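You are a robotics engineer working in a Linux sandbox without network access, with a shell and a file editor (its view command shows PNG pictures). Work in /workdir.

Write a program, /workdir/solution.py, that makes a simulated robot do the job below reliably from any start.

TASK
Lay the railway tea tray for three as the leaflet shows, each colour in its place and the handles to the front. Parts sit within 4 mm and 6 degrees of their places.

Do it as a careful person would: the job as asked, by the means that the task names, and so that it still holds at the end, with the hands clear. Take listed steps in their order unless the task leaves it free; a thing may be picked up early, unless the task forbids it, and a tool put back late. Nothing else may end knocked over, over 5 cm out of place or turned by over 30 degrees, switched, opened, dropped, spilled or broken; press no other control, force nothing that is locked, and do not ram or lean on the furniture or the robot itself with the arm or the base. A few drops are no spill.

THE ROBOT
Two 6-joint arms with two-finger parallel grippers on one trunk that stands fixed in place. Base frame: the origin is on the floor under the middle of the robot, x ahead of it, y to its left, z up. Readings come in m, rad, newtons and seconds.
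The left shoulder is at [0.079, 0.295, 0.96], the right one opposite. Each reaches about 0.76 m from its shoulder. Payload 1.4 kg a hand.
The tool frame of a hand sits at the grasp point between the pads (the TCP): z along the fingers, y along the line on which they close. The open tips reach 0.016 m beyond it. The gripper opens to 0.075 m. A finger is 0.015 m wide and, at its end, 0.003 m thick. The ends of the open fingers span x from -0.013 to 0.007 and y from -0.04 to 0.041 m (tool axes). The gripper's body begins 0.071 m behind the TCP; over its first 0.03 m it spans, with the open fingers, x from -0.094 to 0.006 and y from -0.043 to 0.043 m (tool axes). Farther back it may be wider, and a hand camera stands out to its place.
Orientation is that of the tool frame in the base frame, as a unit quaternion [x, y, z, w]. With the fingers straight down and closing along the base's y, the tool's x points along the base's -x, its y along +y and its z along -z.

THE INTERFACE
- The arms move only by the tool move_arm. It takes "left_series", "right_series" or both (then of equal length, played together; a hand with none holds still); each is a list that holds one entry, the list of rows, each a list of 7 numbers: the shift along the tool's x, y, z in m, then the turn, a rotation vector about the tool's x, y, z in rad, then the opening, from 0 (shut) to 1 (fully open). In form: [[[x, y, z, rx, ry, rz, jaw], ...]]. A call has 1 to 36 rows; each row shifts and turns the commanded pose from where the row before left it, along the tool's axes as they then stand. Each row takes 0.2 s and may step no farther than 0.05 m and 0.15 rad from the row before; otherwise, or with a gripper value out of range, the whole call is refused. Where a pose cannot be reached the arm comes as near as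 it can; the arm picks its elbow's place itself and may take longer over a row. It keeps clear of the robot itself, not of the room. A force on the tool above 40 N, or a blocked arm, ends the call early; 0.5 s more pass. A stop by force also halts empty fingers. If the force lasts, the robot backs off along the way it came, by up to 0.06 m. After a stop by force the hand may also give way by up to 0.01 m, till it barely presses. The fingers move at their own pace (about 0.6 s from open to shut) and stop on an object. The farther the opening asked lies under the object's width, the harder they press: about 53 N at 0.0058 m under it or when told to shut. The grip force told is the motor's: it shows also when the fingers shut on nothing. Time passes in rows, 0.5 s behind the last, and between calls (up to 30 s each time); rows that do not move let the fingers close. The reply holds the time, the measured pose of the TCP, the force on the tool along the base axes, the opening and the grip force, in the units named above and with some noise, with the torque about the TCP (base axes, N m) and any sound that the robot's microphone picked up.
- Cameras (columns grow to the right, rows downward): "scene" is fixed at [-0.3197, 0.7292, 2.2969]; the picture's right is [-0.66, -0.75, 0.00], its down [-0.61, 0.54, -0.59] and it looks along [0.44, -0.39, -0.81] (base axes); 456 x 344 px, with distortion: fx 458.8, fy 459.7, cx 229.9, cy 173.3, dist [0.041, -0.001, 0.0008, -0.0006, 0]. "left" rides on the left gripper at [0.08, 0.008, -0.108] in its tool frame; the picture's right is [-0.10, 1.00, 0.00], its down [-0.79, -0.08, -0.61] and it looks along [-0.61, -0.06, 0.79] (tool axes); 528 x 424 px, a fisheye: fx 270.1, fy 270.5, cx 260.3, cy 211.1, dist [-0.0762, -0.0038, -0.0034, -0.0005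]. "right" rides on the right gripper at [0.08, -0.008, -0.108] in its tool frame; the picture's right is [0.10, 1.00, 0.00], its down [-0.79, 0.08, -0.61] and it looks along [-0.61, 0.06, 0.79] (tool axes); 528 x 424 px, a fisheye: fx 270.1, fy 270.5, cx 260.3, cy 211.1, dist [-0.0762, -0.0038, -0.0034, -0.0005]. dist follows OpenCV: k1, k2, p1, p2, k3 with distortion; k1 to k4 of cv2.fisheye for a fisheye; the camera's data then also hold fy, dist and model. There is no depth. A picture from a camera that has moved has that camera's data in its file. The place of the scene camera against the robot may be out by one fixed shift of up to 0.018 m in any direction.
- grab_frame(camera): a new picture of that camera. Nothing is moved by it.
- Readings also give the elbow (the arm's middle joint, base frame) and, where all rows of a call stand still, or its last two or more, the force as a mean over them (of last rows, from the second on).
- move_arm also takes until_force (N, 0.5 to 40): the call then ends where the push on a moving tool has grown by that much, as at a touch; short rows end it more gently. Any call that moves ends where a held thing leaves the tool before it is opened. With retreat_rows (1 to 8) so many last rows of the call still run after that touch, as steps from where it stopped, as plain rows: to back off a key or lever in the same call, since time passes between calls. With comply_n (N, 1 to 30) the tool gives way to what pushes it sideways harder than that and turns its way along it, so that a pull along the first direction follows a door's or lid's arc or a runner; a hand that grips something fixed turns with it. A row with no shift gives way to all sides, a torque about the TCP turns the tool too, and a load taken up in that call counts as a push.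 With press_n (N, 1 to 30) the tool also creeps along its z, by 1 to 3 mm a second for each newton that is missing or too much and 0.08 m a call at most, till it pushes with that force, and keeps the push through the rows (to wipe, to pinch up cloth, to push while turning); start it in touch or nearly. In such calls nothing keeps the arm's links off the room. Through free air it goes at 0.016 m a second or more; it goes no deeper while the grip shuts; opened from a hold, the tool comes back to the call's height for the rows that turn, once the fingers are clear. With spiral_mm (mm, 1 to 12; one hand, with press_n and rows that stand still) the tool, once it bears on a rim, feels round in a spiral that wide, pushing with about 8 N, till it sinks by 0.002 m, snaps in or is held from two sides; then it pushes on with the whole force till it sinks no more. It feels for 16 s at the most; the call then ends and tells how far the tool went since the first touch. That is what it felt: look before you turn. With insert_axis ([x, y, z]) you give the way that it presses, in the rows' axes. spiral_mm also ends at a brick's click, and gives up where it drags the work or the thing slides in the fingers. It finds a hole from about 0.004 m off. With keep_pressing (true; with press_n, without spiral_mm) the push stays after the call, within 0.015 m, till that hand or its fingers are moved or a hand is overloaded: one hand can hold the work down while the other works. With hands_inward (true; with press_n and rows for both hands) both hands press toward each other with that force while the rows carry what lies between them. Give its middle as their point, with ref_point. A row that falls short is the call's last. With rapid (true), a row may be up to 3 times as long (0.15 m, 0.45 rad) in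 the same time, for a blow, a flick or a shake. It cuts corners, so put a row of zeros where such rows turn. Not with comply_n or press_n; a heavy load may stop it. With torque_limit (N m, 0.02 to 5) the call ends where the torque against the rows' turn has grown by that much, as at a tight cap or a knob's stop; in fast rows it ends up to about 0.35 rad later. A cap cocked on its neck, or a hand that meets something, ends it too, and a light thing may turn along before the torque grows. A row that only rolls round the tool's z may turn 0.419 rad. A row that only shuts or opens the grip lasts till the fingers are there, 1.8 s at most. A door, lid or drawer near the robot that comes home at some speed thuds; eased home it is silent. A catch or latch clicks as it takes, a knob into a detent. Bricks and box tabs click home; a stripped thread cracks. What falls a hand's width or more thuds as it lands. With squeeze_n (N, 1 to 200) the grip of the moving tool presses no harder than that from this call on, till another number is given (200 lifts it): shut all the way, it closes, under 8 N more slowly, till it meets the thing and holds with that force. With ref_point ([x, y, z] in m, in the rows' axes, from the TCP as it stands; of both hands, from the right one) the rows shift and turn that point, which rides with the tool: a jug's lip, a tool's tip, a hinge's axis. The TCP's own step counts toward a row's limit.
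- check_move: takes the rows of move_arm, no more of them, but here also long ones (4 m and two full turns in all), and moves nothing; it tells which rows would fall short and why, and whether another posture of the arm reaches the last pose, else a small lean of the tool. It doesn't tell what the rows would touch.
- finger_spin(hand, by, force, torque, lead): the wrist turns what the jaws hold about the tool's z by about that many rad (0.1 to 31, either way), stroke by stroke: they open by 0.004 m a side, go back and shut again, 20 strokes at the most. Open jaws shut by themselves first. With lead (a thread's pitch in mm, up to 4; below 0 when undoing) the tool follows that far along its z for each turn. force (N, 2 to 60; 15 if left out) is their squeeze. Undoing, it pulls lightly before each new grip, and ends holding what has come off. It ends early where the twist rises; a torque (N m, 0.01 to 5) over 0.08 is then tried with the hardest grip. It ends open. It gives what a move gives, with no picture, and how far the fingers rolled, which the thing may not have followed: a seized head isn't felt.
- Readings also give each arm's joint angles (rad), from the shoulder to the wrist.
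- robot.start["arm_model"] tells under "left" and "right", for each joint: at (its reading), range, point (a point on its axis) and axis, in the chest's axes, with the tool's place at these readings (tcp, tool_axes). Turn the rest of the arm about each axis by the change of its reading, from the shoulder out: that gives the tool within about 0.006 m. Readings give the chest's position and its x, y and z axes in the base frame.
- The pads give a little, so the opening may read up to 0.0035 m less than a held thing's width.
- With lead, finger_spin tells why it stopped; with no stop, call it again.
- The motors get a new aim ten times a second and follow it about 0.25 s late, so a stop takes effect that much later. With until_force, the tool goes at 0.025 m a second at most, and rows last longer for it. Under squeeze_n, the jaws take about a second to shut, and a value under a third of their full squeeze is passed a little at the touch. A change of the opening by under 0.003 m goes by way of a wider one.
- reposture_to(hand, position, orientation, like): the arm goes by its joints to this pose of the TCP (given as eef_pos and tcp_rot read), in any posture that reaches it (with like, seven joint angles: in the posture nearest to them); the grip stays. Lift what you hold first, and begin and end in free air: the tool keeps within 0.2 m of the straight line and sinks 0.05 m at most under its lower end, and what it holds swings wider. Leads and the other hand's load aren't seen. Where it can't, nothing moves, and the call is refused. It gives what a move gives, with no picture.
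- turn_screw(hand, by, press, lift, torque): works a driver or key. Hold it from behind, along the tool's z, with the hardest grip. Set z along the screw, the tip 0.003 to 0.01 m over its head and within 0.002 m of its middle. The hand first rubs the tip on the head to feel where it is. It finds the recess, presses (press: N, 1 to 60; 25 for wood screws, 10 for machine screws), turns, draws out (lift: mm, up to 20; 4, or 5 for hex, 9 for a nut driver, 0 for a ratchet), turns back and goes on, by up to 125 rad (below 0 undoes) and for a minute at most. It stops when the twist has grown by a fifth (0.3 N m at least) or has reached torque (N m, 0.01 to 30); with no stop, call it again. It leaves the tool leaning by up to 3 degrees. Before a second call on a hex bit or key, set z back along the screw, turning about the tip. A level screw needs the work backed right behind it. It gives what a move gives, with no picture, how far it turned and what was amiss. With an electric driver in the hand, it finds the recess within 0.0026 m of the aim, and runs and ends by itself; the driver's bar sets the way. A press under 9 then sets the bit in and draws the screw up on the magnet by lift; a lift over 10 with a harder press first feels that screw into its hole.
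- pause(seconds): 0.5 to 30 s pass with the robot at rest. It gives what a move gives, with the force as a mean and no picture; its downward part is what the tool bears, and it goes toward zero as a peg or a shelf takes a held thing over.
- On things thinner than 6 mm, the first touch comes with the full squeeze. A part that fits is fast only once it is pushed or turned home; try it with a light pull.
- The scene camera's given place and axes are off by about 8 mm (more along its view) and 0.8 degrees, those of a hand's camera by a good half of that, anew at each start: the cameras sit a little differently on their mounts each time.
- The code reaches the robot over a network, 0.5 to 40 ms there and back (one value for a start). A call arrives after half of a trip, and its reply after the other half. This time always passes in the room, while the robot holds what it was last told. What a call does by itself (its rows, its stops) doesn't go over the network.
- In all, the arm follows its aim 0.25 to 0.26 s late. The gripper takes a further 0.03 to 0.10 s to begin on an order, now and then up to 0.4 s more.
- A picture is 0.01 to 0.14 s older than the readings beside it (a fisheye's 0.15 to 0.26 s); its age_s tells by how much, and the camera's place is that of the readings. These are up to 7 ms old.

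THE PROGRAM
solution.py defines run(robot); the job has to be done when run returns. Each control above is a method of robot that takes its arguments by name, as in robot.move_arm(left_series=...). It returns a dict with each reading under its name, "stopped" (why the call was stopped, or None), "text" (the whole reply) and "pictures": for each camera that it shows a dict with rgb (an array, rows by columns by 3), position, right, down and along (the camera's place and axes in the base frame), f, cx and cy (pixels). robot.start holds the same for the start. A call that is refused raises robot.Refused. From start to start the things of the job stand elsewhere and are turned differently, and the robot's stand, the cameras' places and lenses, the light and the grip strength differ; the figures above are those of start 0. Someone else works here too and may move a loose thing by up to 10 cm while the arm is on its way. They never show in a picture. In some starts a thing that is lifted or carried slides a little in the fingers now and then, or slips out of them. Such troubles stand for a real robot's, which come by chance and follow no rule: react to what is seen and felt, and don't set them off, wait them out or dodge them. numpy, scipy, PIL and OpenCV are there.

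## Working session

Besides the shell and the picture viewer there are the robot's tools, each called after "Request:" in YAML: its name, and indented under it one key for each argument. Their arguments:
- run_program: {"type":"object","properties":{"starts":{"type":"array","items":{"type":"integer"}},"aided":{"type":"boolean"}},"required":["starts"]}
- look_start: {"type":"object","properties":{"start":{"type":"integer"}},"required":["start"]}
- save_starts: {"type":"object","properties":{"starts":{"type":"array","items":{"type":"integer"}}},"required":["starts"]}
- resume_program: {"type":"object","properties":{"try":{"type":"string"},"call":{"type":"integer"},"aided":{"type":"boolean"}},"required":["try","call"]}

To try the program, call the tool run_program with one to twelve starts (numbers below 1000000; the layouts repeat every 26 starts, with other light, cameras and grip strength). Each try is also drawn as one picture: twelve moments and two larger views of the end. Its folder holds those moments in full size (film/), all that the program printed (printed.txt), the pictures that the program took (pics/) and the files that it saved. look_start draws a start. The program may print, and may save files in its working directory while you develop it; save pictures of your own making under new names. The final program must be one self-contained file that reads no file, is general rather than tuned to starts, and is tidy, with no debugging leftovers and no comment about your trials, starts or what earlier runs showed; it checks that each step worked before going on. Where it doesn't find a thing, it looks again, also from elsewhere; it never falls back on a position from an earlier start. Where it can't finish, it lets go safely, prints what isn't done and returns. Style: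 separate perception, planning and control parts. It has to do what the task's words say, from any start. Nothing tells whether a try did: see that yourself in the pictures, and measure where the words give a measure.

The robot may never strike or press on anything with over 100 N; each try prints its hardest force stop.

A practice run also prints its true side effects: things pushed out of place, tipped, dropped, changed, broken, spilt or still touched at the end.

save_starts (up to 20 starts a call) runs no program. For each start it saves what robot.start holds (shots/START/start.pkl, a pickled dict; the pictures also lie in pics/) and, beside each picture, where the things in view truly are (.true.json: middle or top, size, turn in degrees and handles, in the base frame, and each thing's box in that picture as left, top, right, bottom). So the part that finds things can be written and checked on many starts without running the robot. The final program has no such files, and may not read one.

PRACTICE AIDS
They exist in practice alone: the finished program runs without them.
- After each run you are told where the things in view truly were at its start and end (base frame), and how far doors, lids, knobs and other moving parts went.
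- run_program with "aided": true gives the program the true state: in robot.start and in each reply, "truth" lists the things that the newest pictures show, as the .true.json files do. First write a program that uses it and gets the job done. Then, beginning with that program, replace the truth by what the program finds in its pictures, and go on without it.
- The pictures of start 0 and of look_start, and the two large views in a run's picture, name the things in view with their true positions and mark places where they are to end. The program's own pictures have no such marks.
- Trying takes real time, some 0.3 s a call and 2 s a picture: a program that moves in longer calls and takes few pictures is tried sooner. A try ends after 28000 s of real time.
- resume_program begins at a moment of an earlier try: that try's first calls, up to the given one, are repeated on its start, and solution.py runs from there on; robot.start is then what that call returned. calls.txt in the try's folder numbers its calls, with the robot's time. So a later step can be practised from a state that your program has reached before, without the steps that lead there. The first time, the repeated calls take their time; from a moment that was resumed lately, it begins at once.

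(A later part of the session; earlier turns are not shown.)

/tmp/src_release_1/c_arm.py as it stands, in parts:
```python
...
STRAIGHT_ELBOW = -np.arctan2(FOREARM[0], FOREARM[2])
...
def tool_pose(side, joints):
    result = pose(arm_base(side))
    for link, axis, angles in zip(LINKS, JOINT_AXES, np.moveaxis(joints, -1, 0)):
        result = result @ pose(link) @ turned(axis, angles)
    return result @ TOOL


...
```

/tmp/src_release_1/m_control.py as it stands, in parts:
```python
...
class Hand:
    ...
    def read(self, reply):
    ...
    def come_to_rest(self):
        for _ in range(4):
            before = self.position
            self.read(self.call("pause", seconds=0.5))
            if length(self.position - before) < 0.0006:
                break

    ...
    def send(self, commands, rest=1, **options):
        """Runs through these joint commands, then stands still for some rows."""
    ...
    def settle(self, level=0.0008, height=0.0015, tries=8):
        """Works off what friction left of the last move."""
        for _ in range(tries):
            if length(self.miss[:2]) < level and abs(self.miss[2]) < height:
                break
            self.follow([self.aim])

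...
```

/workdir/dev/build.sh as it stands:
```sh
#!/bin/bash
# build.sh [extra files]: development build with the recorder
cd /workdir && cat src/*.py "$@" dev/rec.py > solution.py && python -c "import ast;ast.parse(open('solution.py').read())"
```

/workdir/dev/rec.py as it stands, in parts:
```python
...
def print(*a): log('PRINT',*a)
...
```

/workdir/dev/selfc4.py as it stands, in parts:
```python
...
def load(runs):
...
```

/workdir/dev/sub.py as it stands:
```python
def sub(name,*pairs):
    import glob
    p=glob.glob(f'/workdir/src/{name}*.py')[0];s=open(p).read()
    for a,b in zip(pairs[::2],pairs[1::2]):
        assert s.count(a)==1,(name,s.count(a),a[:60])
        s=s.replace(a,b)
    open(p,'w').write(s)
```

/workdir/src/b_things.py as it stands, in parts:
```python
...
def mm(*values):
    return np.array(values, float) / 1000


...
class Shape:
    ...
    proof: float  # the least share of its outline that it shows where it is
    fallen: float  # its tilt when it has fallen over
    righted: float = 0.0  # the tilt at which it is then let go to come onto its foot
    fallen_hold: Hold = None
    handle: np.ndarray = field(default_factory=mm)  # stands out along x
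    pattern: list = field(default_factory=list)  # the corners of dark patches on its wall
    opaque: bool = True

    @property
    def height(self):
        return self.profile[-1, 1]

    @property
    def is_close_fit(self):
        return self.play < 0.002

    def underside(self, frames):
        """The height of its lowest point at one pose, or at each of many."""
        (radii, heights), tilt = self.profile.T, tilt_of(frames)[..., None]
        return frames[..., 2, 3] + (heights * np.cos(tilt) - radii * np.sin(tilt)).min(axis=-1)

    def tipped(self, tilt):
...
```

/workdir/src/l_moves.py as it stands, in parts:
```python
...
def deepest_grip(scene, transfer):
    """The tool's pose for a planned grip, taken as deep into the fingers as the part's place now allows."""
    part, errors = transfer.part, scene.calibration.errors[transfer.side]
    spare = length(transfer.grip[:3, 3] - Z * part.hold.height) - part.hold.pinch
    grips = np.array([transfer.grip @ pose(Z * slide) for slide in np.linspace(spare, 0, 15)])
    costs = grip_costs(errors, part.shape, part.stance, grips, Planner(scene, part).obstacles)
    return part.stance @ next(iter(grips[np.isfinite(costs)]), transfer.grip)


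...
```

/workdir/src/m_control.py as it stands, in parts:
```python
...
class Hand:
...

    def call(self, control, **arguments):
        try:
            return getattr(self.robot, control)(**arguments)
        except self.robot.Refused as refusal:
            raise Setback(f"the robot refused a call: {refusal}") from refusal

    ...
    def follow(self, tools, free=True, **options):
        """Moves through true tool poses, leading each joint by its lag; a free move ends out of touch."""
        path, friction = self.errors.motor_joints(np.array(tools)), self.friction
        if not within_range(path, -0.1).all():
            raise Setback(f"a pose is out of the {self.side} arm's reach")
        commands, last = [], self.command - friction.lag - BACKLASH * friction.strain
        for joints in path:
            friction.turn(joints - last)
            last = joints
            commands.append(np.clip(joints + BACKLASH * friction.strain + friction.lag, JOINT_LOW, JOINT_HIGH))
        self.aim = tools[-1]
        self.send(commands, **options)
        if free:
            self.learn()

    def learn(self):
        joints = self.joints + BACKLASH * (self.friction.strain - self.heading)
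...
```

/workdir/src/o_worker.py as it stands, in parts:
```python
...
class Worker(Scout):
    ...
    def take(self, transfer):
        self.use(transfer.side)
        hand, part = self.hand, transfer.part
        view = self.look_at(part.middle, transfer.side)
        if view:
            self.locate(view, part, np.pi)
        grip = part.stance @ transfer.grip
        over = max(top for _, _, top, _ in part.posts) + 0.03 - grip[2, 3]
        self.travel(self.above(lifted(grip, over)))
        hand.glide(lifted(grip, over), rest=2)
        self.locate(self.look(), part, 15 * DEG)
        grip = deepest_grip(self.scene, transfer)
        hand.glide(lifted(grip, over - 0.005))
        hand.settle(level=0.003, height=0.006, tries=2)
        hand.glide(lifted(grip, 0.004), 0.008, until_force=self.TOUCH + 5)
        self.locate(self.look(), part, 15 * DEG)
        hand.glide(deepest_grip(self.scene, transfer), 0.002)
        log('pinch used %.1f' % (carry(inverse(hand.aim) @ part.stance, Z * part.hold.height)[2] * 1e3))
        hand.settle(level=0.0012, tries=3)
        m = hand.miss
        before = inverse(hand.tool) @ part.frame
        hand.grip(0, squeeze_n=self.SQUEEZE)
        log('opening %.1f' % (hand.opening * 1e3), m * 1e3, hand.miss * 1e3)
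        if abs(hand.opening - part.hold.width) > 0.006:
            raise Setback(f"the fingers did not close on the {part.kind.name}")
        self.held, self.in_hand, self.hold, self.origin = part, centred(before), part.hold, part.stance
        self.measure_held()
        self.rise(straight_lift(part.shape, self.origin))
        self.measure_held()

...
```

Request:
run_program:
  starts: [36,62,88,114,140,46,26]
  aided: true

```text
start 36: the program ran to its end; ended at 176 s after 110 calls; force stops 0; side effects: none; picture: runs/030_start36/film.png
truly, at the start (base frame, m): silver glass holder middle [0.462, -0.162, 0.768], turned -63.0 degrees; tea glass middle [0.821, 0.33, 0.786], turned -129.0 degrees; green tea infuser middle [0.469, 0.48, 0.773], turned -60.0 degrees; brass glass holder middle [0.403, 0.133, 0.768], turned 101.0 degrees; tea glass middle [0.556, 0.328, 0.786], turned -80.0 degrees; black tea infuser middle [0.58, -0.186, 0.773], turned -1.0 degrees; copper glass holder middle [0.492, -0.273, 0.768], turned 95.0 degrees; tea glass middle [0.4, 0.021, 0.786], turned 86.0 degrees; red tea infuser middle [0.645, 0.421, 0.773], turned 2.0 degrees; sugar pot middle [0.613, -0.373, 0.766], turned 104.0 degrees; sugar pot lid middle [0.448, 0.28, 0.756], turned -58.0 degrees; well tray middle [0.57, 0.05, 0.753], turned -90.0 degrees
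truly, at the end (base frame, m): silver glass holder middle [0.462, -0.162, 0.768], turned -63.0 degrees; tea glass middle [0.401, -0.237, 0.786], turned 171.0 degrees; green tea infuser middle [0.469, 0.48, 0.773], turned -60.0 degrees; brass glass holder middle [0.403, 0.133, 0.768], turned 101.0 degrees; black tea infuser middle [0.58, -0.186, 0.773], turned -1.0 degrees; copper glass holder middle [0.492, -0.273, 0.768], turned 95.0 degrees; tea glass middle [0.4, 0.021, 0.786], turned 86.0 degrees; red tea infuser middle [0.645, 0.421, 0.773], turned 2.0 degrees; sugar pot middle [0.613, -0.373, 0.766], turned 104.0 degrees; sugar pot lid middle [0.448, 0.28, 0.756], turned -58.0 degrees

start 62: the program ran to its end; ended at 180 s after 111 calls; force stops 0; side effects: none; picture: runs/030_start62/film.png
truly, at the start (base frame, m): silver glass holder middle [0.462, -0.162, 0.768], turned -63.0 degrees; tea glass middle [0.821, 0.33, 0.786], turned -129.0 degrees; green tea infuser middle [0.469, 0.48, 0.773], turned -60.0 degrees; brass glass holder middle [0.403, 0.133, 0.768], turned 101.0 degrees; tea glass middle [0.556, 0.328, 0.786], turned -80.0 degrees; black tea infuser middle [0.58, -0.186, 0.773], turned -1.0 degrees; copper glass holder middle [0.492, -0.273, 0.768], turned 95.0 degrees; tea glass middle [0.4, 0.021, 0.786], turned 86.0 degrees; red tea infuser middle [0.645, 0.421, 0.773], turned 2.0 degrees; sugar pot middle [0.613, -0.373, 0.766], turned 104.0 degrees; sugar pot lid middle [0.448, 0.28, 0.756], turned -58.0 degrees; well tray middle [0.57, 0.05, 0.753], turned -90.0 degrees
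truly, at the end (base frame, m): silver glass holder middle [0.462, -0.162, 0.768], turned -63.0 degrees; tea glass middle [0.401, -0.238, 0.786], turned 177.0 degrees; green tea infuser middle [0.469, 0.48, 0.773], turned -60.0 degrees; brass glass holder middle [0.403, 0.133, 0.768], turned 101.0 degrees; tea glass middle [0.556, 0.328, 0.786], turned -80.0 degrees; black tea infuser middle [0.58, -0.186, 0.773], turned -1.0 degrees; copper glass holder middle [0.492, -0.273, 0.768], turned 95.0 degrees; tea glass middle [0.4, 0.021, 0.786], turned 86.0 degrees; red tea infuser middle [0.645, 0.421, 0.773], turned 2.0 degrees; sugar pot middle [0.613, -0.373, 0.766], turned 104.0 degrees; sugar pot lid middle [0.448, 0.28, 0.756], turned -58.0 degrees

start 88: the program ran to its end; ended at 178 s after 111 calls; force stops 0; side effects: none; picture: runs/030_start88/film.png
truly, at the start (base frame, m): silver glass holder middle [0.462, -0.162, 0.768], turned -63.0 degrees; tea glass middle [0.821, 0.33, 0.786], turned -129.0 degrees; green tea infuser middle [0.469, 0.48, 0.773], turned -60.0 degrees; brass glass holder middle [0.403, 0.133, 0.768], turned 101.0 degrees; tea glass middle [0.556, 0.328, 0.786], turned -80.0 degrees; black tea infuser middle [0.58, -0.186, 0.773], turned -1.0 degrees; copper glass holder middle [0.492, -0.273, 0.768], turned 95.0 degrees; tea glass middle [0.4, 0.021, 0.786], turned 86.0 degrees; red tea infuser middle [0.645, 0.421, 0.773], turned 2.0 degrees; sugar pot middle [0.613, -0.373, 0.766], turned 104.0 degrees; sugar pot lid middle [0.448, 0.28, 0.756], turned -58.0 degrees
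truly, at the end (base frame, m): silver glass holder middle [0.462, -0.162, 0.768], turned -63.0 degrees; tea glass middle [0.4, -0.235, 0.786], turned 171.0 degrees; green tea infuser middle [0.469, 0.48, 0.773], turned -60.0 degrees; brass glass holder middle [0.403, 0.133, 0.768], turned 101.0 degrees; tea glass middle [0.556, 0.328, 0.786], turned -80.0 degrees; black tea infuser middle [0.58, -0.186, 0.773], turned -1.0 degrees; copper glass holder middle [0.492, -0.273, 0.768], turned 95.0 degrees; tea glass middle [0.4, 0.021, 0.786], turned 86.0 degrees; red tea infuser middle [0.645, 0.421, 0.773], turned 2.0 degrees; sugar pot middle [0.613, -0.373, 0.766], turned 104.0 degrees; sugar pot lid middle [0.448, 0.28, 0.756], turned -58.0 degrees

start 114: the program ran to its end; ended at 177 s after 111 calls; force stops 0; side effects: none; picture: runs/030_start114/film.png
truly, at the start (base frame, m): silver glass holder middle [0.462, -0.162, 0.768], turned -63.0 degrees; tea glass middle [0.821, 0.329, 0.786], turned -130.0 degrees; green tea infuser middle [0.47, 0.48, 0.773], turned -60.0 degrees; brass glass holder middle [0.403, 0.133, 0.768], turned 101.0 degrees; tea glass middle [0.556, 0.328, 0.786], turned -80.0 degrees; black tea infuser middle [0.58, -0.186, 0.773], turned -1.0 degrees; copper glass holder middle [0.492, -0.274, 0.768], turned 95.0 degrees; tea glass middle [0.4, 0.021, 0.786], turned 86.0 degrees; red tea infuser middle [0.645, 0.42, 0.773], turned 2.0 degrees; sugar pot middle [0.613, -0.373, 0.766], turned 104.0 degrees; sugar pot lid middle [0.448, 0.28, 0.756], turned -58.0 degrees; well tray middle [0.57, 0.05, 0.753], turned -90.0 degrees
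truly, at the end (base frame, m): silver glass holder middle [0.462, -0.162, 0.768], turned -63.0 degrees; tea glass middle [0.399, -0.235, 0.786], turned 171.0 degrees; green tea infuser middle [0.47, 0.48, 0.773], turned -60.0 degrees; brass glass holder middle [0.403, 0.133, 0.768], turned 101.0 degrees; tea glass middle [0.556, 0.328, 0.786], turned -80.0 degrees; black tea infuser middle [0.58, -0.186, 0.773], turned -1.0 degrees; copper glass holder middle [0.492, -0.274, 0.768], turned 95.0 degrees; tea glass middle [0.4, 0.021, 0.786], turned 86.0 degrees; red tea infuser middle [0.645, 0.42, 0.773], turned 2.0 degrees; sugar pot middle [0.613, -0.373, 0.766], turned 104.0 degrees; sugar pot lid middle [0.448, 0.28, 0.756], turned -58.0 degrees

start 140: the program ran to its end; ended at 175 s after 110 calls; force stops 0; side effects: none; picture: runs/030_start140/film.png
truly, at the start (base frame, m): silver glass holder middle [0.462, -0.162, 0.768], turned -63.0 degrees; tea glass middle [0.821, 0.329, 0.786], turned -130.0 degrees; green tea infuser middle [0.47, 0.48, 0.773], turned -60.0 degrees; brass glass holder middle [0.403, 0.133, 0.768], turned 101.0 degrees; tea glass middle [0.556, 0.328, 0.786], turned -80.0 degrees; black tea infuser middle [0.58, -0.186, 0.773], turned -1.0 degrees; copper glass holder middle [0.492, -0.274, 0.768], turned 95.0 degrees; tea glass middle [0.4, 0.021, 0.786], turned 86.0 degrees; red tea infuser middle [0.645, 0.42, 0.773], turned 2.0 degrees; sugar pot middle [0.613, -0.373, 0.766], turned 104.0 degrees; sugar pot lid middle [0.448, 0.28, 0.756], turned -58.0 degrees
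truly, at the end (base frame, m): silver glass holder middle [0.462, -0.162, 0.768], turned -63.0 degrees; tea glass middle [0.401, -0.236, 0.786], turned 177.0 degrees; green tea infuser middle [0.47, 0.48, 0.773], turned -60.0 degrees; brass glass holder middle [0.403, 0.133, 0.768], turned 101.0 degrees; tea glass middle [0.556, 0.328, 0.786], turned -80.0 degrees; black tea infuser middle [0.58, -0.186, 0.773], turned -1.0 degrees; copper glass holder middle [0.492, -0.274, 0.768], turned 95.0 degrees; tea glass middle [0.4, 0.021, 0.786], turned 86.0 degrees; red tea infuser middle [0.645, 0.42, 0.773], turned 2.0 degrees; sugar pot middle [0.613, -0.373, 0.766], turned 104.0 degrees; sugar pot lid middle [0.448, 0.28, 0.756], turned -58.0 degrees

start 46: the program ran to its end; ended at 169 s after 109 calls; force stops 0; side effects: none; picture: runs/030_start46/film.png
truly, at the start (base frame, m): silver glass holder middle [0.529, -0.348, 0.768], turned 87.0 degrees; tea glass middle [0.397, -0.055, 0.786], turned -128.0 degrees; green tea infuser middle [0.485, 0.453, 0.773], turned -37.0 degrees; brass glass holder middle [0.423, 0.177, 0.768], turned -160.0 degrees; tea glass middle [0.745, 0.305, 0.786], turned -43.0 degrees; black tea infuser middle [0.689, -0.459, 0.773], turned 149.0 degrees; copper glass holder middle [0.488, -0.478, 0.768], turned -112.0 degrees; tea glass middle [0.792, -0.287, 0.786], turned -46.0 degrees; red tea infuser middle [0.522, 0.151, 0.773], turned -161.0 degrees; sugar pot middle [0.51, -0.575, 0.766], turned 171.0 degrees; sugar pot lid middle [0.482, 0.318, 0.756], turned 84.0 degrees
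truly, at the end (base frame, m): silver glass holder middle [0.529, -0.348, 0.768], turned 87.0 degrees; tea glass middle [0.397, -0.055, 0.786], turned -128.0 degrees; green tea infuser middle [0.485, 0.453, 0.773], turned -37.0 degrees; brass glass holder middle [0.423, 0.177, 0.768], turned -160.0 degrees; tea glass middle [0.745, 0.305, 0.786], turned -43.0 degrees; black tea infuser middle [0.689, -0.459, 0.773], turned 149.0 degrees; copper glass holder middle [0.488, -0.478, 0.768], turned -112.0 degrees; tea glass middle [0.398, -0.58, 0.786], turned -57.0 degrees; red tea infuser middle [0.522, 0.151, 0.773], turned -161.0 degrees; sugar pot middle [0.51, -0.575, 0.766], turned 171.0 degrees; sugar pot lid middle [0.482, 0.318, 0.756], turned 84.0 degrees

start 26: the program ran to its end; ended at 164 s after 109 calls; force stops 0; side effects: none; picture: runs/030_start26/film.png
truly, at the start (base frame, m): silver glass holder middle [0.466, -0.374, 0.768], turned 10.0 degrees; tea glass middle [0.489, 0.31, 0.786], turned 151.0 degrees; green tea infuser middle [0.374, 0.444, 0.773], turned 43.0 degrees; brass glass holder middle [0.557, 0.201, 0.768], turned 105.0 degrees; tea glass middle [0.737, 0.329, 0.786], turned -122.0 degrees; black tea infuser middle [0.767, -0.377, 0.773], turned 122.0 degrees; copper glass holder middle [0.488, -0.551, 0.768], turned -34.0 degrees; tea glass middle [0.563, -0.276, 0.786], turned -136.0 degrees; red tea infuser middle [0.381, 0.286, 0.773], turned 5.0 degrees; sugar pot middle [0.371, -0.449, 0.766], turned -17.0 degrees; sugar pot lid middle [0.447, 0.184, 0.756], turned 64.0 degrees
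truly, at the end (base frame, m): silver glass holder middle [0.466, -0.374, 0.768], turned 10.0 degrees; tea glass middle [0.489, 0.31, 0.786], turned 151.0 degrees; green tea infuser middle [0.374, 0.444, 0.773], turned 43.0 degrees; brass glass holder middle [0.557, 0.201, 0.768], turned 105.0 degrees; tea glass middle [0.737, 0.329, 0.786], turned -122.0 degrees; black tea infuser middle [0.353, -0.634, 0.773], turned 73.0 degrees; copper glass holder middle [0.488, -0.551, 0.768], turned -34.0 degrees; tea glass middle [0.563, -0.276, 0.786], turned -136.0 degrees; red tea infuser middle [0.381, 0.286, 0.773], turned 5.0 degrees; sugar pot middle [0.371, -0.449, 0.766], turned -17.0 degrees; sugar pot lid middle [0.447, 0.184, 0.756], turned 64.0 degrees
```

```bash
cd /workdir; for s in 36 62 88 114 140 46 26; do echo "== $s"; sed -n '/pinch/,$p' runs/030_start$s/log.txt | grep -v "END\|FETCHED" | sed -E 's/^\[[^]]*v([0-9]+)\]/\1/; s/(pinch [0-9]+) \[.*/\1/' | cut -c1-110 | awk '!/held/ || ++n<=2'; done; cat runs/027_start1018/printed.txt; grep -c . runs/027_start1018/calls.txt; grep -n reposture runs/027_start1018/calls.txt; grep -n reposture runs/026_start1007/calls.txt
```

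```text
== 36
23 pinch 14
23 ===== glass (right well) left lean 80 cost 14.9 False [827.2 333. ] [ 405.2 -232.3]  
24 aim [ 3.1  1.9 -1.4] share 0.88 turn -0.0
25 aim [-9.  -0.6  2.1] share 0.79 turn 0.0
26 aim [ 4.1 -0.2 -1.4] share 0.82 turn 0.0
26 pinch used 12.0
26 opening 54.3 [-0.4  0.4 -0.4] [-0.6  0.3 -4.1]
27 held [77.6 -0.4 26.7] change [ 0.3 -0.4  3.5] axis [-0.3  0.2] share 0.81
28 held [77.4 -0.5 27.2] change [ 0.5 -0.1  0.1] axis [1.9 0.4] share 0.96
== 62
23 pinch 17
23 ===== glass (right well) left lean 80 cost 14.8 False [828.9 331.6] [ 404.2 -232.6]  
24 aim [-1.6  2.   1.1] share 0.89 turn -0.0
25 aim [-2.3 -0.1 -0.9] share 0.95 turn -0.0
26 aim [ 0.8  0.2 -0.3] share 0.84 turn 0.0
26 pinch used 12.1
26 opening 54.4 [0.5 0.1 0.5] [0.8 0.3 3.5]
27 held [83.8 -0.2 30.8] change [ 3.9 -0.2 -2.2] axis [-2.1  0. ] share 0.88
28 held [83.9 -0.3 30.4] change [-0.4 -0.2 -0.1] axis [1.5 0.3] share 0.98
== 88
23 pinch 17
23 ===== glass (right well) left lean 80 cost 14.4 False [827.3 332. ] [ 404.3 -233. ]  
24 aim [ 2.1  1.5 -0.5] share 0.83 turn -0.0
25 aim [-4.2 -0.1  0.5] share 0.92 turn -0.0
26 aim [ 0.6  0.2 -0.1] share 0.85 turn 0.0
26 pinch used 13.4
26 opening 53.0 [-2.2 -0.4 -6.6] [ -2.9  -0.6 -12.1]
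27 held [68.   0.6 32.2] change [3.2 0.6 5.8] axis [-1.1 -0.3] share 0.85
28 held [67.8  0.5 32.4] change [ 0.3 -0.1  0.1] axis [-0.2 -0.3] share 0.95
== 114
23 pinch 14
23 ===== glass (right well) left lean 80 cost 15.3 False [828.3 332.3] [ 404.9 -232.2]  
24 aim [1.2 1.8 0. ] share 0.90 turn -0.0
25 aim [-3.5 -0.5 -0.3] share 0.98 turn 0.0
26 aim [ 0.3 -0.2  0.6] share 0.88 turn 0.0
26 pinch used 12.0
26 opening 54.6 [-0.3  0.6 -0.5] [-0.3  1.  -1. ]
27 held [81.  -0.2 26.2] change [-0.2 -0.2  0.3] axis [-0.4  0.1] share 0.92
28 held [80.9 -0.2 26.9] change [ 0.7 -0.  -0. ] axis [1.6 0.2] share 0.95
== 140
23 pinch 14
23 ===== glass (right well) left lean 80 cost 14.8 False [826.1 331.9] [ 403.9 -232.9]  
24 aim [ 1.6  1.7 -0.9] share 0.91 turn -0.0
25 aim [-2.1 -0.5  0.4] share 0.83 turn 0.0
26 aim [-0.1 -0.1 -0.6] share 0.85 turn 0.0
26 pinch used 13.0
26 opening 54.3 [0.  0.8 2.4] [1.1 0.9 7.5]
27 held [87.9 -2.2 30.2] change [ 2.1 -2.2 -4.1] axis [-0.8  1.5] share 0.88
28 held [88.  -2.3 30. ] change [-0.2 -0.1 -0. ] axis [2.5 1.7] share 0.96
== 46
23 pinch 0
23 ===== glass (right well) right lean 72 cost 9.6 False [ 796.3 -286.4] [ 401.  -583.3]  
24 aim [ 1.7 -0.5 -0.2] share 0.83 turn 0.0
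25 aim [-3.6 -0.8  1.1] share 0.74 turn -0.0
26 aim [-2.1 -0.1  0.3] share 0.77 turn -0.0
26 pinch used -0.0
26 opening 54.6 [ 0.1 -0.1 -0.1] [0.2 0.2 0.1]
27 held [78.8  0.  24.6] change [-0.1  0.   0.4] axis [-0.   0.1] share 0.72
28 held [78.2  0.2 25.5] change [1.1 0.2 0.3] axis [1.7 0.1] share 0.73
== 26
23 pinch 8
23 ===== black infuser (middle well) right lean 62 cost 7.8 False [ 770.8 -375.8] [ 352.3 -633.9]  
24 aim [-0.2 -0.9  0.5] share 0.71 turn -0.0
25 aim [-3.2  1.2  1.3] share 0.85 turn -0.0
26 aim [-1.1  0.2 -0.4] share 0.88 turn 0.0
26 pinch used 8.0
26 opening 57.6 [-0.5  0.9 -1.5] [-0.4  1.  -1.3]
27 held [52.1  0.  36.5] change [0.  0.  1.1] axis [-0.1 -0. ] share 0.80
28 held [51.9 -0.1 36.9] change [ 0.5 -0.1  0. ] axis [-0.2 -0. ] share 0.66
Setback: the left arm fell short.
Setback: a pose is out of the left arm's reach.
The tray is laid.
611
3:3 7.5 s reposture_to
28:28 35.3 s reposture_to
167:167 245.8 s reposture_to
3:3 5.4 s reposture_to
28:28 33.3 s reposture_to
118:118 169.0 s reposture_to
```

```bash
cd /workdir; cat > /tmp/r3.py <<'E'
exec(open('/workdir/dev/lib.py').read())
np.set_printoptions(precision=0,suppress=True,linewidth=200)
for s in sys.argv[1:]:
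    M=pickle.load(open(f'/workdir/runs/{s}/mov.pkl','rb'))
    k=[i for i,m in enumerate(M) if 'squeeze_n' in m['opt']][0]
    print(s)
    for m in M[k-9:k+2]:
        c=m['cs'][-1] if len(m['cs']) else m['c0']
        d=(tool_pose(m['side'],m['q1'])-tool_pose(m['side'],c))[:3,3]
        print(m['n'],len(m['cs']),'bend q0 %.0f cmd %.0f q1 %.0f'%tuple((np.array([m['q0'][2],c[2],m['q1'][2]])-STRAIGHT_ELBOW)*1e3),'lag0',(m['c0']-m['q0'])[1:4]*1e3,'lag1',(c-m['q1'])[1:4]*1e3,'tcp-cmd',d*1e3,'z0 %.1f z1 %.1f'%(tool_pose(m['side'],m['q0'])[2,3]*1e3,tool_pose(m['side'],m['q1'])[2,3]*1e3),m['force'],list(m['opt']))
E
python /tmp/r3.py 030_start88 030_start140 030_start36 030_start46
```

```text
030_start88
80 8 bend q0 398 cmd 449 q1 446 lag0 [ 4. 16. -9.] lag1 [14.  3. -7.] tcp-cmd [ 1. -3. 10.] z0 910.0 z1 908.9 [-2. -0.  0.] ['rest']
81 3 bend q0 446 cmd 259 q1 244 lag0 [14.  3. -7.] lag1 [ 12.  15. -10.] tcp-cmd [ 3. -2. 14.] z0 908.9 z1 856.0 [-5. -1.  1.] ['rest']
84 1 bend q0 247 cmd 291 q1 273 lag0 [13. 12. -8.] lag1 [  5.  18. -17.] tcp-cmd [2. 0. 8.] z0 855.9 z1 840.0 [-0.  0.  1.] []
85 1 bend q0 273 cmd 276 q1 229 lag0 [  5.  18. -17.] lag1 [-42.  47. -30.] tcp-cmd [ -1.   0. -15.] z0 840.0 z1 850.6 [ 3.  0. -1.] []
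86 4 bend q0 229 cmd 234 q1 215 lag0 [-42.  47. -30.] lag1 [  9.  19. -17.] tcp-cmd [ 2.  1. 12.] z0 850.6 z1 827.6 [-2.  0.  2.] ['until_force']
89 3 bend q0 218 cmd 221 q1 212 lag0 [ 11.  16. -15.] lag1 [ 6.  9. -5.] tcp-cmd [2. 2. 7.] z0 827.5 z1 812.6 [-2.  0.  2.] []
90 1 bend q0 212 cmd 218 q1 168 lag0 [ 6.  9. -5.] lag1 [-50.  49. -34.] tcp-cmd [ -3.   2. -21.] z0 812.6 z1 813.9 [-5.  0.  0.] []
91 1 bend q0 168 cmd 218 q1 207 lag0 [-50.  49. -34.] lag1 [-19.  11.   7.] tcp-cmd [-0.  3. -8.] z0 813.9 z1 830.5 [1. 0. 0.] []
92 1 bend q0 207 cmd 231 q1 234 lag0 [-19.  11.   7.] lag1 [18. -3. 13.] tcp-cmd [ 4.  2. 14.] z0 830.5 z1 811.4 [-1. -0.  1.] []
93 0 bend q0 234 cmd 231 q1 209 lag0 [18. -3. 13.] lag1 [ 0. 22. -8.] tcp-cmd [3. 2. 9.] z0 811.4 z1 806.0 [-3.  0.  1.] ['rest', 'squeeze_n']
96 8 bend q0 209 cmd 519 q1 518 lag0 [ 0. 22. -8.] lag1 [-40.   1. -18.] tcp-cmd [ -2.  -1. -32.] z0 806.0 z1 934.7 [ 4.  0. -2.] ['rest']
030_start140
77 18 bend q0 1366 cmd 750 q1 739 lag0 [-13.   7.   5.] lag1 [  5.  11. -24.] tcp-cmd [-2.  0.  4.] z0 1032.8 z1 930.9 [-6.  0. -1.] ['rest']
80 7 bend q0 743 cmd 432 q1 402 lag0 [  7.   6. -19.] lag1 [  2.  30. -35.] tcp-cmd [ 1. -0.  8.] z0 930.9 z1 908.9 [-4. -1.  1.] ['rest']
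81 3 bend q0 402 cmd 224 q1 202 lag0 [  2.  30. -35.] lag1 [ -7.  22. -13.] tcp-cmd [1. 2. 2.] z0 908.9 z1 847.5 [-1.  0.  0.] ['rest']
84 1 bend q0 196 cmd 280 q1 294 lag0 [-10.  28. -19.] lag1 [-12. -14.  -6.] tcp-cmd [ -4.   2. -17.] z0 847.0 z1 847.0 [-8.  0. -0.] []
85 4 bend q0 294 cmd 210 q1 226 lag0 [-12. -14.  -6.] lag1 [ 16. -16.  -0.] tcp-cmd [-0.  1.  4.] z0 847.0 z1 828.8 [-5. -1.  1.] ['until_force']
88 3 bend q0 223 cmd 208 q1 189 lag0 [ 15. -13.  -2.] lag1 [ 10.  20. -21.] tcp-cmd [ 2. -1. 12.] z0 829.1 z1 826.3 [-3.  1.  1.] []
89 1 bend q0 189 cmd 226 q1 218 lag0 [ 10.  20. -21.] lag1 [10.  8.  2.] tcp-cmd [ 3. -1. 12.] z0 826.3 z1 811.6 [-3.  0.  2.] []
90 1 bend q0 218 cmd 213 q1 210 lag0 [10.  8.  2.] lag1 [-24.   4.  -8.] tcp-cmd [ -3.  -1. -17.] z0 811.6 z1 814.8 [ 2. -0. -2.] []
91 1 bend q0 210 cmd 212 q1 228 lag0 [-24.   4.  -8.] lag1 [ -9. -17.   3.] tcp-cmd [ -3.  -0. -14.] z0 814.8 z1 821.6 [ 2.  0. -1.] []
92 0 bend q0 228 cmd 212 q1 226 lag0 [ -9. -17.   3.] lag1 [ -4. -15.   5.] tcp-cmd [-2. -0. -9.] z0 821.6 z1 826.6 [ 2. -0. -0.] ['rest', 'squeeze_n']
95 9 bend q0 226 cmd 452 q1 462 lag0 [ -5. -15.   5.] lag1 [-33. -10. -22.] tcp-cmd [ -3.   0. -33.] z0 826.5 z1 957.9 [ 4.  0. -2.] ['rest']
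030_start36
74 24 bend q0 652 cmd 1396 q1 1394 lag0 [7. 2. 2.] lag1 [-4.  1. 13.] tcp-cmd [ 3. -1. -0.] z0 957.2 z1 1037.0 [ 2. -1.  2.] ['rest']
77 18 bend q0 1371 cmd 512 q1 525 lag0 [-2.  2.  8.] lag1 [ 15. -13.  -1.] tcp-cmd [-2.  1.  4.] z0 1034.7 z1 905.6 [-7. -0. -1.] ['rest']
80 8 bend q0 524 cmd 377 q1 409 lag0 [ 15. -13.  -1.] lag1 [ 35. -33. -11.] tcp-cmd [-3. -4.  8.] z0 905.7 z1 908.9 [-6. -0.  1.] ['rest']
81 3 bend q0 409 cmd 77 q1 62 lag0 [ 35. -33. -11.] lag1 [18. 15. 14.] tcp-cmd [ 5. -1. 24.] z0 908.9 z1 868.7 [-2. -0.  2.] ['rest']
85 1 bend q0 39 cmd 288 q1 275 lag0 [  0.  38. -14.] lag1 [-33.  14. -37.] tcp-cmd [ -6.   3. -26.] z0 860.0 z1 825.9 [10.  0. -4.] []
86 1 bend q0 275 cmd 263 q1 265 lag0 [-33.  14. -37.] lag1 [-22.  -2.  -2.] tcp-cmd [ -2.   2. -17.] z0 825.9 z1 864.5 [ 4.  0. -2.] []
87 1 bend q0 265 cmd 277 q1 299 lag0 [-22.  -2.  -2.] lag1 [ 31. -22.  21.] tcp-cmd [ 3. -3. 17.] z0 864.5 z1 846.1 [-4. -1.  2.] []
88 4 bend q0 299 cmd 225 q1 232 lag0 [ 31. -22.  21.] lag1 [19. -7. -9.] tcp-cmd [ 1. -3.  9.] z0 846.1 z1 819.1 [-1. -1.  1.] ['until_force']
91 3 bend q0 232 cmd 188 q1 195 lag0 [19. -7. -9.] lag1 [21. -7.  3.] tcp-cmd [ 2. -2. 13.] z0 819.0 z1 817.6 [-1.  0.  1.] []
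92 0 bend q0 195 cmd 188 q1 204 lag0 [21. -7.  3.] lag1 [ 16. -16.  22.] tcp-cmd [ 2. -1.  9.] z0 817.6 z1 814.0 [1. 0. 0.] ['rest', 'squeeze_n']
95 8 bend q0 204 cmd 484 q1 491 lag0 [ 16. -16.  22.] lag1 [-39.  -6. -18.] tcp-cmd [ -2.   0. -35.] z0 814.0 z1 945.0 [-1. -0. -3.] ['rest']
030_start46
74 22 bend q0 622 cmd 1369 q1 1371 lag0 [11. -7.  7.] lag1 [-4. -2. 14.] tcp-cmd [ 4. -1. -1.] z0 952.3 z1 1034.1 [ 2. -1.  1.] ['rest']
77 1 bend q0 1367 cmd 1400 q1 1387 lag0 [-19.  15.   6.] lag1 [-16.  13.  -5.] tcp-cmd [ 2.  2. -1.] z0 1036.8 z1 1034.0 [2. 1. 2.] ['rest']
78 18 bend q0 1371 cmd 768 q1 782 lag0 [-4. -2. 14.] lag1 [ 14. -13. -11.] tcp-cmd [-4. -3.  2.] z0 1034.1 z1 906.4 [-5. -0. -1.] ['rest']
81 7 bend q0 782 cmd 467 q1 502 lag0 [ 14. -13. -11.] lag1 [ 28. -35.   7.] tcp-cmd [-3.  5.  5.] z0 906.4 z1 913.5 [-7.  0.  0.] ['rest']
82 3 bend q0 502 cmd 359 q1 375 lag0 [ 28. -35.   7.] lag1 [ 22. -16.  -7.] tcp-cmd [-1.  5.  6.] z0 913.5 z1 862.3 [-7. -0.  1.] ['rest']
85 1 bend q0 375 cmd 446 q1 441 lag0 [ 22. -16.  -7.] lag1 [-22.   5.  -6.] tcp-cmd [ -2.   3. -15.] z0 862.3 z1 850.0 [ 4. -0. -1.] []
86 1 bend q0 441 cmd 441 q1 456 lag0 [-22.   5.  -6.] lag1 [-12. -15.   2.] tcp-cmd [ -3.   0. -15.] z0 850.0 z1 857.7 [ 4.  1. -2.] []
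87 4 bend q0 456 cmd 431 q1 461 lag0 [-12. -15.   2.] lag1 [ 24. -30.   6.] tcp-cmd [-2. -2.  5.] z0 857.7 z1 826.2 [-11.  -0.   2.] ['until_force']
91 3 bend q0 456 cmd 485 q1 489 lag0 [ 22. -24.   2.] lag1 [-17.  -3.  -5.] tcp-cmd [ -3.  -3. -15.] z0 826.5 z1 823.9 [ 4.  1. -1.] []
92 0 bend q0 489 cmd 485 q1 497 lag0 [-17.  -3.  -5.] lag1 [-16. -11.   6.] tcp-cmd [ -3.  -3. -15.] z0 823.9 z1 824.1 [ 3. -0. -1.] ['rest', 'squeeze_n']
95 8 bend q0 498 cmd 516 q1 566 lag0 [-15. -13.   7.] lag1 [-16. -50.   5.] tcp-cmd [ -5.   1. -34.] z0 824.1 z1 957.0 [ 2. -0. -2.] ['rest']
```

```bash
cd /workdir; python - <<'E'
exec(open('dev/sub.py').read())
sub('m_','''        self.send(commands, **options)
        if free:
''','''        self.send(commands, **options)
        if self.joints[2] < STRAIGHT_ELBOW + 0.35:  # a stretched arm sways for longer
            self.come_to_rest()
        if free:
''')
sub('l_','np.linspace(spare, 0, 15)','np.linspace(spare, -min(spare, 0.004), 20)')
sub('o_','''        grip = part.stance @ transfer.grip
''','''        grip = deepest_grip(self.scene, transfer)
''')
E
bash dev/build.sh dev/far.py && echo ok
```

```text
ok
```

Request:
run_program:
  starts: [36,88,140,166,192]
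  aided: true

```text
start 36: the program ran to its end; ended at 182 s after 114 calls; force stops 0; side effects: none; picture: runs/031_start36/film.png
truly, at the start (base frame, m): silver glass holder middle [0.462, -0.162, 0.768], turned -63.0 degrees; tea glass middle [0.821, 0.33, 0.786], turned -129.0 degrees; green tea infuser middle [0.469, 0.48, 0.773], turned -60.0 degrees; brass glass holder middle [0.403, 0.133, 0.768], turned 101.0 degrees; tea glass middle [0.556, 0.328, 0.786], turned -80.0 degrees; black tea infuser middle [0.58, -0.186, 0.773], turned -1.0 degrees; copper glass holder middle [0.492, -0.273, 0.768], turned 95.0 degrees; tea glass middle [0.4, 0.021, 0.786], turned 86.0 degrees; red tea infuser middle [0.645, 0.421, 0.773], turned 2.0 degrees; sugar pot middle [0.613, -0.373, 0.766], turned 104.0 degrees; sugar pot lid middle [0.448, 0.28, 0.756], turned -58.0 degrees; well tray middle [0.57, 0.05, 0.753], turned -90.0 degrees
truly, at the end (base frame, m): silver glass holder middle [0.462, -0.162, 0.768], turned -63.0 degrees; tea glass middle [0.401, -0.236, 0.786], turned 171.0 degrees; green tea infuser middle [0.469, 0.48, 0.773], turned -60.0 degrees; brass glass holder middle [0.403, 0.133, 0.768], turned 101.0 degrees; black tea infuser middle [0.58, -0.186, 0.773], turned -1.0 degrees; copper glass holder middle [0.492, -0.273, 0.768], turned 95.0 degrees; tea glass middle [0.4, 0.021, 0.786], turned 86.0 degrees; red tea infuser middle [0.645, 0.421, 0.773], turned 2.0 degrees; sugar pot middle [0.613, -0.373, 0.766], turned 104.0 degrees; sugar pot lid middle [0.448, 0.28, 0.756], turned -58.0 degrees

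start 88: the program ran to its end; ended at 183 s after 119 calls; force stops 0; side effects: none; picture: runs/031_start88/film.png
truly, at the start (base frame, m): silver glass holder middle [0.462, -0.162, 0.768], turned -63.0 degrees; tea glass middle [0.821, 0.33, 0.786], turned -129.0 degrees; green tea infuser middle [0.469, 0.48, 0.773], turned -60.0 degrees; brass glass holder middle [0.403, 0.133, 0.768], turned 101.0 degrees; tea glass middle [0.556, 0.328, 0.786], turned -80.0 degrees; black tea infuser middle [0.58, -0.186, 0.773], turned -1.0 degrees; copper glass holder middle [0.492, -0.273, 0.768], turned 95.0 degrees; tea glass middle [0.4, 0.021, 0.786], turned 86.0 degrees; red tea infuser middle [0.645, 0.421, 0.773], turned 2.0 degrees; sugar pot middle [0.613, -0.373, 0.766], turned 104.0 degrees; sugar pot lid middle [0.448, 0.28, 0.756], turned -58.0 degrees
truly, at the end (base frame, m): silver glass holder middle [0.462, -0.162, 0.768], turned -63.0 degrees; tea glass middle [0.4, -0.236, 0.786], turned 171.0 degrees; green tea infuser middle [0.469, 0.48, 0.773], turned -60.0 degrees; brass glass holder middle [0.403, 0.133, 0.768], turned 101.0 degrees; tea glass middle [0.556, 0.328, 0.786], turned -80.0 degrees; black tea infuser middle [0.58, -0.186, 0.773], turned -1.0 degrees; copper glass holder middle [0.492, -0.273, 0.768], turned 95.0 degrees; tea glass middle [0.4, 0.021, 0.786], turned 86.0 degrees; red tea infuser middle [0.645, 0.421, 0.773], turned 2.0 degrees; sugar pot middle [0.613, -0.373, 0.766], turned 104.0 degrees; sugar pot lid middle [0.448, 0.28, 0.756], turned -58.0 degrees

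start 140: the program ran to its end; ended at 183 s after 115 calls; force stops 0; side effects: none; picture: runs/031_start140/film.png
truly, at the start (base frame, m): silver glass holder middle [0.462, -0.162, 0.768], turned -63.0 degrees; tea glass middle [0.821, 0.329, 0.786], turned -130.0 degrees; green tea infuser middle [0.47, 0.48, 0.773], turned -60.0 degrees; brass glass holder middle [0.403, 0.133, 0.768], turned 101.0 degrees; tea glass middle [0.556, 0.328, 0.786], turned -80.0 degrees; black tea infuser middle [0.58, -0.186, 0.773], turned -1.0 degrees; copper glass holder middle [0.492, -0.274, 0.768], turned 95.0 degrees; tea glass middle [0.4, 0.021, 0.786], turned 86.0 degrees; red tea infuser middle [0.645, 0.42, 0.773], turned 2.0 degrees; sugar pot middle [0.613, -0.373, 0.766], turned 104.0 degrees; sugar pot lid middle [0.448, 0.28, 0.756], turned -58.0 degrees
truly, at the end (base frame, m): silver glass holder middle [0.462, -0.162, 0.768], turned -63.0 degrees; tea glass middle [0.402, -0.234, 0.786], turned 171.0 degrees; green tea infuser middle [0.47, 0.48, 0.773], turned -60.0 degrees; brass glass holder middle [0.403, 0.133, 0.768], turned 101.0 degrees; tea glass middle [0.556, 0.328, 0.786], turned -80.0 degrees; black tea infuser middle [0.58, -0.186, 0.773], turned -1.0 degrees; copper glass holder middle [0.492, -0.274, 0.768], turned 95.0 degrees; tea glass middle [0.4, 0.021, 0.786], turned 86.0 degrees; red tea infuser middle [0.645, 0.42, 0.773], turned 2.0 degrees; sugar pot middle [0.613, -0.373, 0.766], turned 104.0 degrees; sugar pot lid middle [0.448, 0.28, 0.756], turned -58.0 degrees

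start 166: the program ran to its end; ended at 176 s after 112 calls; force stops 0; side effects: none; picture: runs/031_start166/film.png
truly, at the start (base frame, m): silver glass holder middle [0.462, -0.162, 0.768], turned -63.0 degrees; tea glass middle [0.821, 0.33, 0.786], turned -129.0 degrees; green tea infuser middle [0.469, 0.48, 0.773], turned -60.0 degrees; brass glass holder middle [0.403, 0.133, 0.768], turned 101.0 degrees; tea glass middle [0.556, 0.328, 0.786], turned -80.0 degrees; black tea infuser middle [0.58, -0.186, 0.773], turned -1.0 degrees; copper glass holder middle [0.492, -0.273, 0.768], turned 95.0 degrees; tea glass middle [0.4, 0.021, 0.786], turned 86.0 degrees; red tea infuser middle [0.645, 0.421, 0.773], turned 2.0 degrees; sugar pot middle [0.613, -0.373, 0.766], turned 104.0 degrees; sugar pot lid middle [0.448, 0.28, 0.756], turned -58.0 degrees; well tray middle [0.57, 0.05, 0.753], turned -90.0 degrees
truly, at the end (base frame, m): silver glass holder middle [0.462, -0.162, 0.768], turned -63.0 degrees; tea glass middle [0.4, -0.235, 0.786], turned 171.0 degrees; green tea infuser middle [0.469, 0.48, 0.773], turned -60.0 degrees; brass glass holder middle [0.403, 0.133, 0.768], turned 101.0 degrees; tea glass middle [0.556, 0.328, 0.786], turned -80.0 degrees; black tea infuser middle [0.58, -0.186, 0.773], turned -1.0 degrees; copper glass holder middle [0.492, -0.273, 0.768], turned 95.0 degrees; tea glass middle [0.4, 0.021, 0.786], turned 86.0 degrees; red tea infuser middle [0.645, 0.421, 0.773], turned 2.0 degrees; sugar pot middle [0.613, -0.373, 0.766], turned 104.0 degrees; sugar pot lid middle [0.448, 0.28, 0.756], turned -58.0 degrees

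start 192: the program ran to its end; ended at 179 s after 115 calls; force stops 0; side effects: none; picture: runs/031_start192/film.png
truly, at the start (base frame, m): silver glass holder middle [0.462, -0.162, 0.768], turned -63.0 degrees; tea glass middle [0.821, 0.33, 0.786], turned -129.0 degrees; green tea infuser middle [0.469, 0.48, 0.773], turned -60.0 degrees; brass glass holder middle [0.403, 0.133, 0.768], turned 101.0 degrees; tea glass middle [0.556, 0.328, 0.786], turned -80.0 degrees; black tea infuser middle [0.58, -0.186, 0.773], turned -1.0 degrees; copper glass holder middle [0.492, -0.273, 0.768], turned 95.0 degrees; tea glass middle [0.4, 0.021, 0.786], turned 86.0 degrees; red tea infuser middle [0.645, 0.421, 0.773], turned 2.0 degrees; sugar pot middle [0.613, -0.373, 0.766], turned 104.0 degrees; sugar pot lid middle [0.448, 0.28, 0.756], turned -58.0 degrees; well tray middle [0.57, 0.05, 0.753], turned -90.0 degrees
truly, at the end (base frame, m): silver glass holder middle [0.462, -0.162, 0.768], turned -63.0 degrees; tea glass middle [0.4, -0.236, 0.786], turned 171.0 degrees; green tea infuser middle [0.469, 0.48, 0.773], turned -60.0 degrees; brass glass holder middle [0.403, 0.133, 0.768], turned 101.0 degrees; black tea infuser middle [0.58, -0.186, 0.773], turned -1.0 degrees; copper glass holder middle [0.492, -0.273, 0.768], turned 95.0 degrees; tea glass middle [0.4, 0.021, 0.786], turned 86.0 degrees; red tea infuser middle [0.645, 0.421, 0.773], turned 2.0 degrees; sugar pot middle [0.613, -0.373, 0.766], turned 104.0 degrees
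```

```bash
cd /workdir; for s in 36 88 140 166 192; do echo "== $s"; grep "pinch used\|opening\|PRINT\|held" runs/031_start$s/log.txt | sed -E 's/^\[[^]]*v([0-9]+)\]/\1/' | cut -c1-110 | awk '!/held/ || ++n<=1'; done; python /tmp/r3.py 031_start88 031_start192 | cut -c1-150
```

```text
== 36
26 pinch used 12.3
26 opening 54.4 [-0.3 -0.5 -0.9] [-0.8 -0.1 -3.6]
27 held [78.3  0.4 26.7] change [0.2 0.4 2.5] axis [-0.5 -0.3] share 0.81
30 PRINT FETCHED
== 88
26 pinch used 13.3
26 opening 53.4 [ -4.4  -0.3 -11.6] [-3.4 -0.3 -8.3]
27 held [73.2  0.3 32. ] change [-1.3  0.3 -4.5] axis [-0.8 -0.2] share 0.84
30 PRINT FETCHED
== 140
26 pinch used 12.3
26 opening 54.2 [-0.2 -1.1 -1.1] [-1.3 -1.2 -4.4]
27 held [78.1  0.1 27.4] change [0.4 0.1 2.3] axis [ 0. -0.] share 0.87
30 PRINT FETCHED
== 166
26 pinch used 13.3
26 opening 54.8 [-0.6 -0.5  0.6] [ 0.1 -0.9  0.9]
27 held [82.6  0.6 27.3] change [-1.6  0.6 -0.2] axis [-0.2 -0.4] share 0.90
30 PRINT FETCHED
== 192
26 pinch used 11.4
26 opening 54.8 [ 0.2 -0.4 -1. ] [ 0.8 -0.1 -0.2]
27 held [81.6  0.6 24.6] change [-0.4  0.6 -0.6] axis [-0.3 -0.3] share 0.87
30 PRINT FETCHED
031_start88
77 18 bend q0 1362 cmd 415 q1 408 lag0 [-8.  5. 10.] lag1 [12.  6. -7.] tcp-cmd [0. 0. 8.] z0 1033.3 z1 910.1 [-2.  0. -0.] ['rest']
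80 8 bend q0 407 cmd 454 q1 459 lag0 [12.  7. -8.] lag1 [ 17.  -6. -12.] tcp-cmd [-1. -3.  7.] z0 910.3 z1 904.5 [-5. -1.  1.] ['rest']
81 3 bend q0 459 cmd 264 q1 264 lag0 [ 17.  -6. -12.] lag1 [ 8.  0. -9.] tcp-cmd [ 0. -2.  4.] z0 904.5 z1 848.7 [-2. -0.  0.] ['rest']
85 1 bend q0 264 cmd 263 q1 255 lag0 [ 7.  1. -9.] lag1 [  7.   8. -22.] tcp-cmd [-0.  0.  4.] z0 848.3 z1 852.1 [-1. -1.  0.] []
87 4 bend q0 255 cmd 218 q1 201 lag0 [  7.   8. -22.] lag1 [  6.  17. -21.] tcp-cmd [ 1. -0.  8.] z0 852.0 z1 826.4 [-2. -0.  0.] ['until_force']
91 3 bend q0 202 cmd 201 q1 173 lag0 [  7.  16. -21.] lag1 [ -1.  27. -16.] tcp-cmd [2. 1. 9.] z0 826.5 z1 817.4 [4. 1. 0.] []
94 1 bend q0 175 cmd 200 q1 210 lag0 [ -0.  25. -17.] lag1 [-11. -10.   2.] tcp-cmd [ -3.   1. -12.] z0 816.6 z1 810.4 [-6.  0.  1.] []
97 1 bend q0 216 cmd 196 q1 163 lag0 [ -8. -16.   7.] lag1 [-43.  33. -23.] tcp-cmd [ -3.   1. -21.] z0 811.3 z1 823.0 [ 3.  0. -2.] []
99 1 bend q0 159 cmd 215 q1 251 lag0 [-45.  37. -25.] lag1 [ 20. -36.   8.] tcp-cmd [-2.  1. -1.] z0 823.2 z1 807.6 [-4.  1.  1.] []
101 0 bend q0 251 cmd 215 q1 245 lag0 [ 19. -36.   8.] lag1 [ 20. -30.   8.] tcp-cmd [-1.  1.  2.] z0 807.5 z1 810.8 [-4. -0.  1.] ['rest', 'squeeze_n
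104 8 bend q0 242 cmd 499 q1 514 lag0 [ 19. -27.   7.] lag1 [-33. -15. -15.] tcp-cmd [ -3.   0. -34.] z0 811.1 z1 938.9 [ 0. -0. -3.] ['rest']
031_start192
72 8 bend q0 938 cmd 644 q1 655 lag0 [-20.  18. -19.] lag1 [ 13. -10.   8.] tcp-cmd [ 1. -1.  3.] z0 926.9 z1 956.9 [-3. -5. -1.] ['rest']
75 24 bend q0 654 cmd 1381 q1 1379 lag0 [ 12. -10.   8.] lag1 [-3.  2.  6.] tcp-cmd [ 2. -1. -0.] z0 956.9 z1 1038.8 [ 1. -0.  1.] ['rest']
79 18 bend q0 1364 cmd 515 q1 535 lag0 [-7.  7.  8.] lag1 [ 23. -20.   1.] tcp-cmd [-3.  1.  6.] z0 1034.7 z1 909.2 [-7.  0. -1.] ['rest']
82 8 bend q0 533 cmd 454 q1 487 lag0 [ 22. -18.  -0.] lag1 [ 29. -34.   0.] tcp-cmd [-3. -2.  5.] z0 909.3 z1 906.9 [-7. -1.  1.] ['rest']
83 3 bend q0 487 cmd 261 q1 280 lag0 [ 29. -34.   0.] lag1 [ 30. -19.   3.] tcp-cmd [ 1. -2. 14.] z0 906.9 z1 862.4 [-3. -0.  1.] ['rest']
87 1 bend q0 283 cmd 265 q1 282 lag0 [ 31. -22.   4.] lag1 [ 31. -16.  -7.] tcp-cmd [ 1.  0. 14.] z0 862.2 z1 850.9 [-2.  0.  2.] []
89 4 bend q0 282 cmd 208 q1 227 lag0 [ 31. -17.  -6.] lag1 [ 27. -20.  -6.] tcp-cmd [0. 2. 9.] z0 850.8 z1 820.4 [-3.  0.  2.] ['until_force']
93 2 bend q0 227 cmd 174 q1 215 lag0 [ 27. -19.  -6.] lag1 [ 33. -41.  16.] tcp-cmd [0. 2. 8.] z0 820.3 z1 814.1 [-3.  0.  1.] []
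95 1 bend q0 215 cmd 170 q1 196 lag0 [ 33. -41.  16.] lag1 [  7. -26.   6.] tcp-cmd [-2.  3. -6.] z0 814.0 z1 817.0 [2. 0. 0.] []
97 0 bend q0 194 cmd 170 q1 185 lag0 [  7. -25.   5.] lag1 [  1. -16.   7.] tcp-cmd [-1.  3. -5.] z0 816.9 z1 817.7 [ 1.  0. -0.] ['rest', 'squeeze_n'
100 8 bend q0 186 cmd 462 q1 465 lag0 [  2. -16.   7.] lag1 [-37.  -3. -23.] tcp-cmd [ -2.   0. -33.] z0 817.9 z1 954.3 [ 1.  0. -3.] ['rest']
```

```bash
cd /workdir; python - <<'E'
exec(open('dev/sub.py').read())
sub('m_','''        if self.joints[2] < STRAIGHT_ELBOW + 0.35:  # a stretched arm sways for longer
''','''        if self.is_stretched:
''','''    def call(self, control, **arguments):''','''    @property
    def is_stretched(self):
        """A stretched arm sways for longer and overshoots small corrections."""
        return self.joints[2] < STRAIGHT_ELBOW + 0.35

    def call(self, control, **arguments):''')
sub('o_','hand.settle(level=0.0012, tries=3)','''level, height = mm(3, 4) if hand.is_stretched else mm(1.2, 1.5)
        hand.settle(level, height, tries=3)''')
E
bash dev/build.sh && echo ok
```

```text
ok
```

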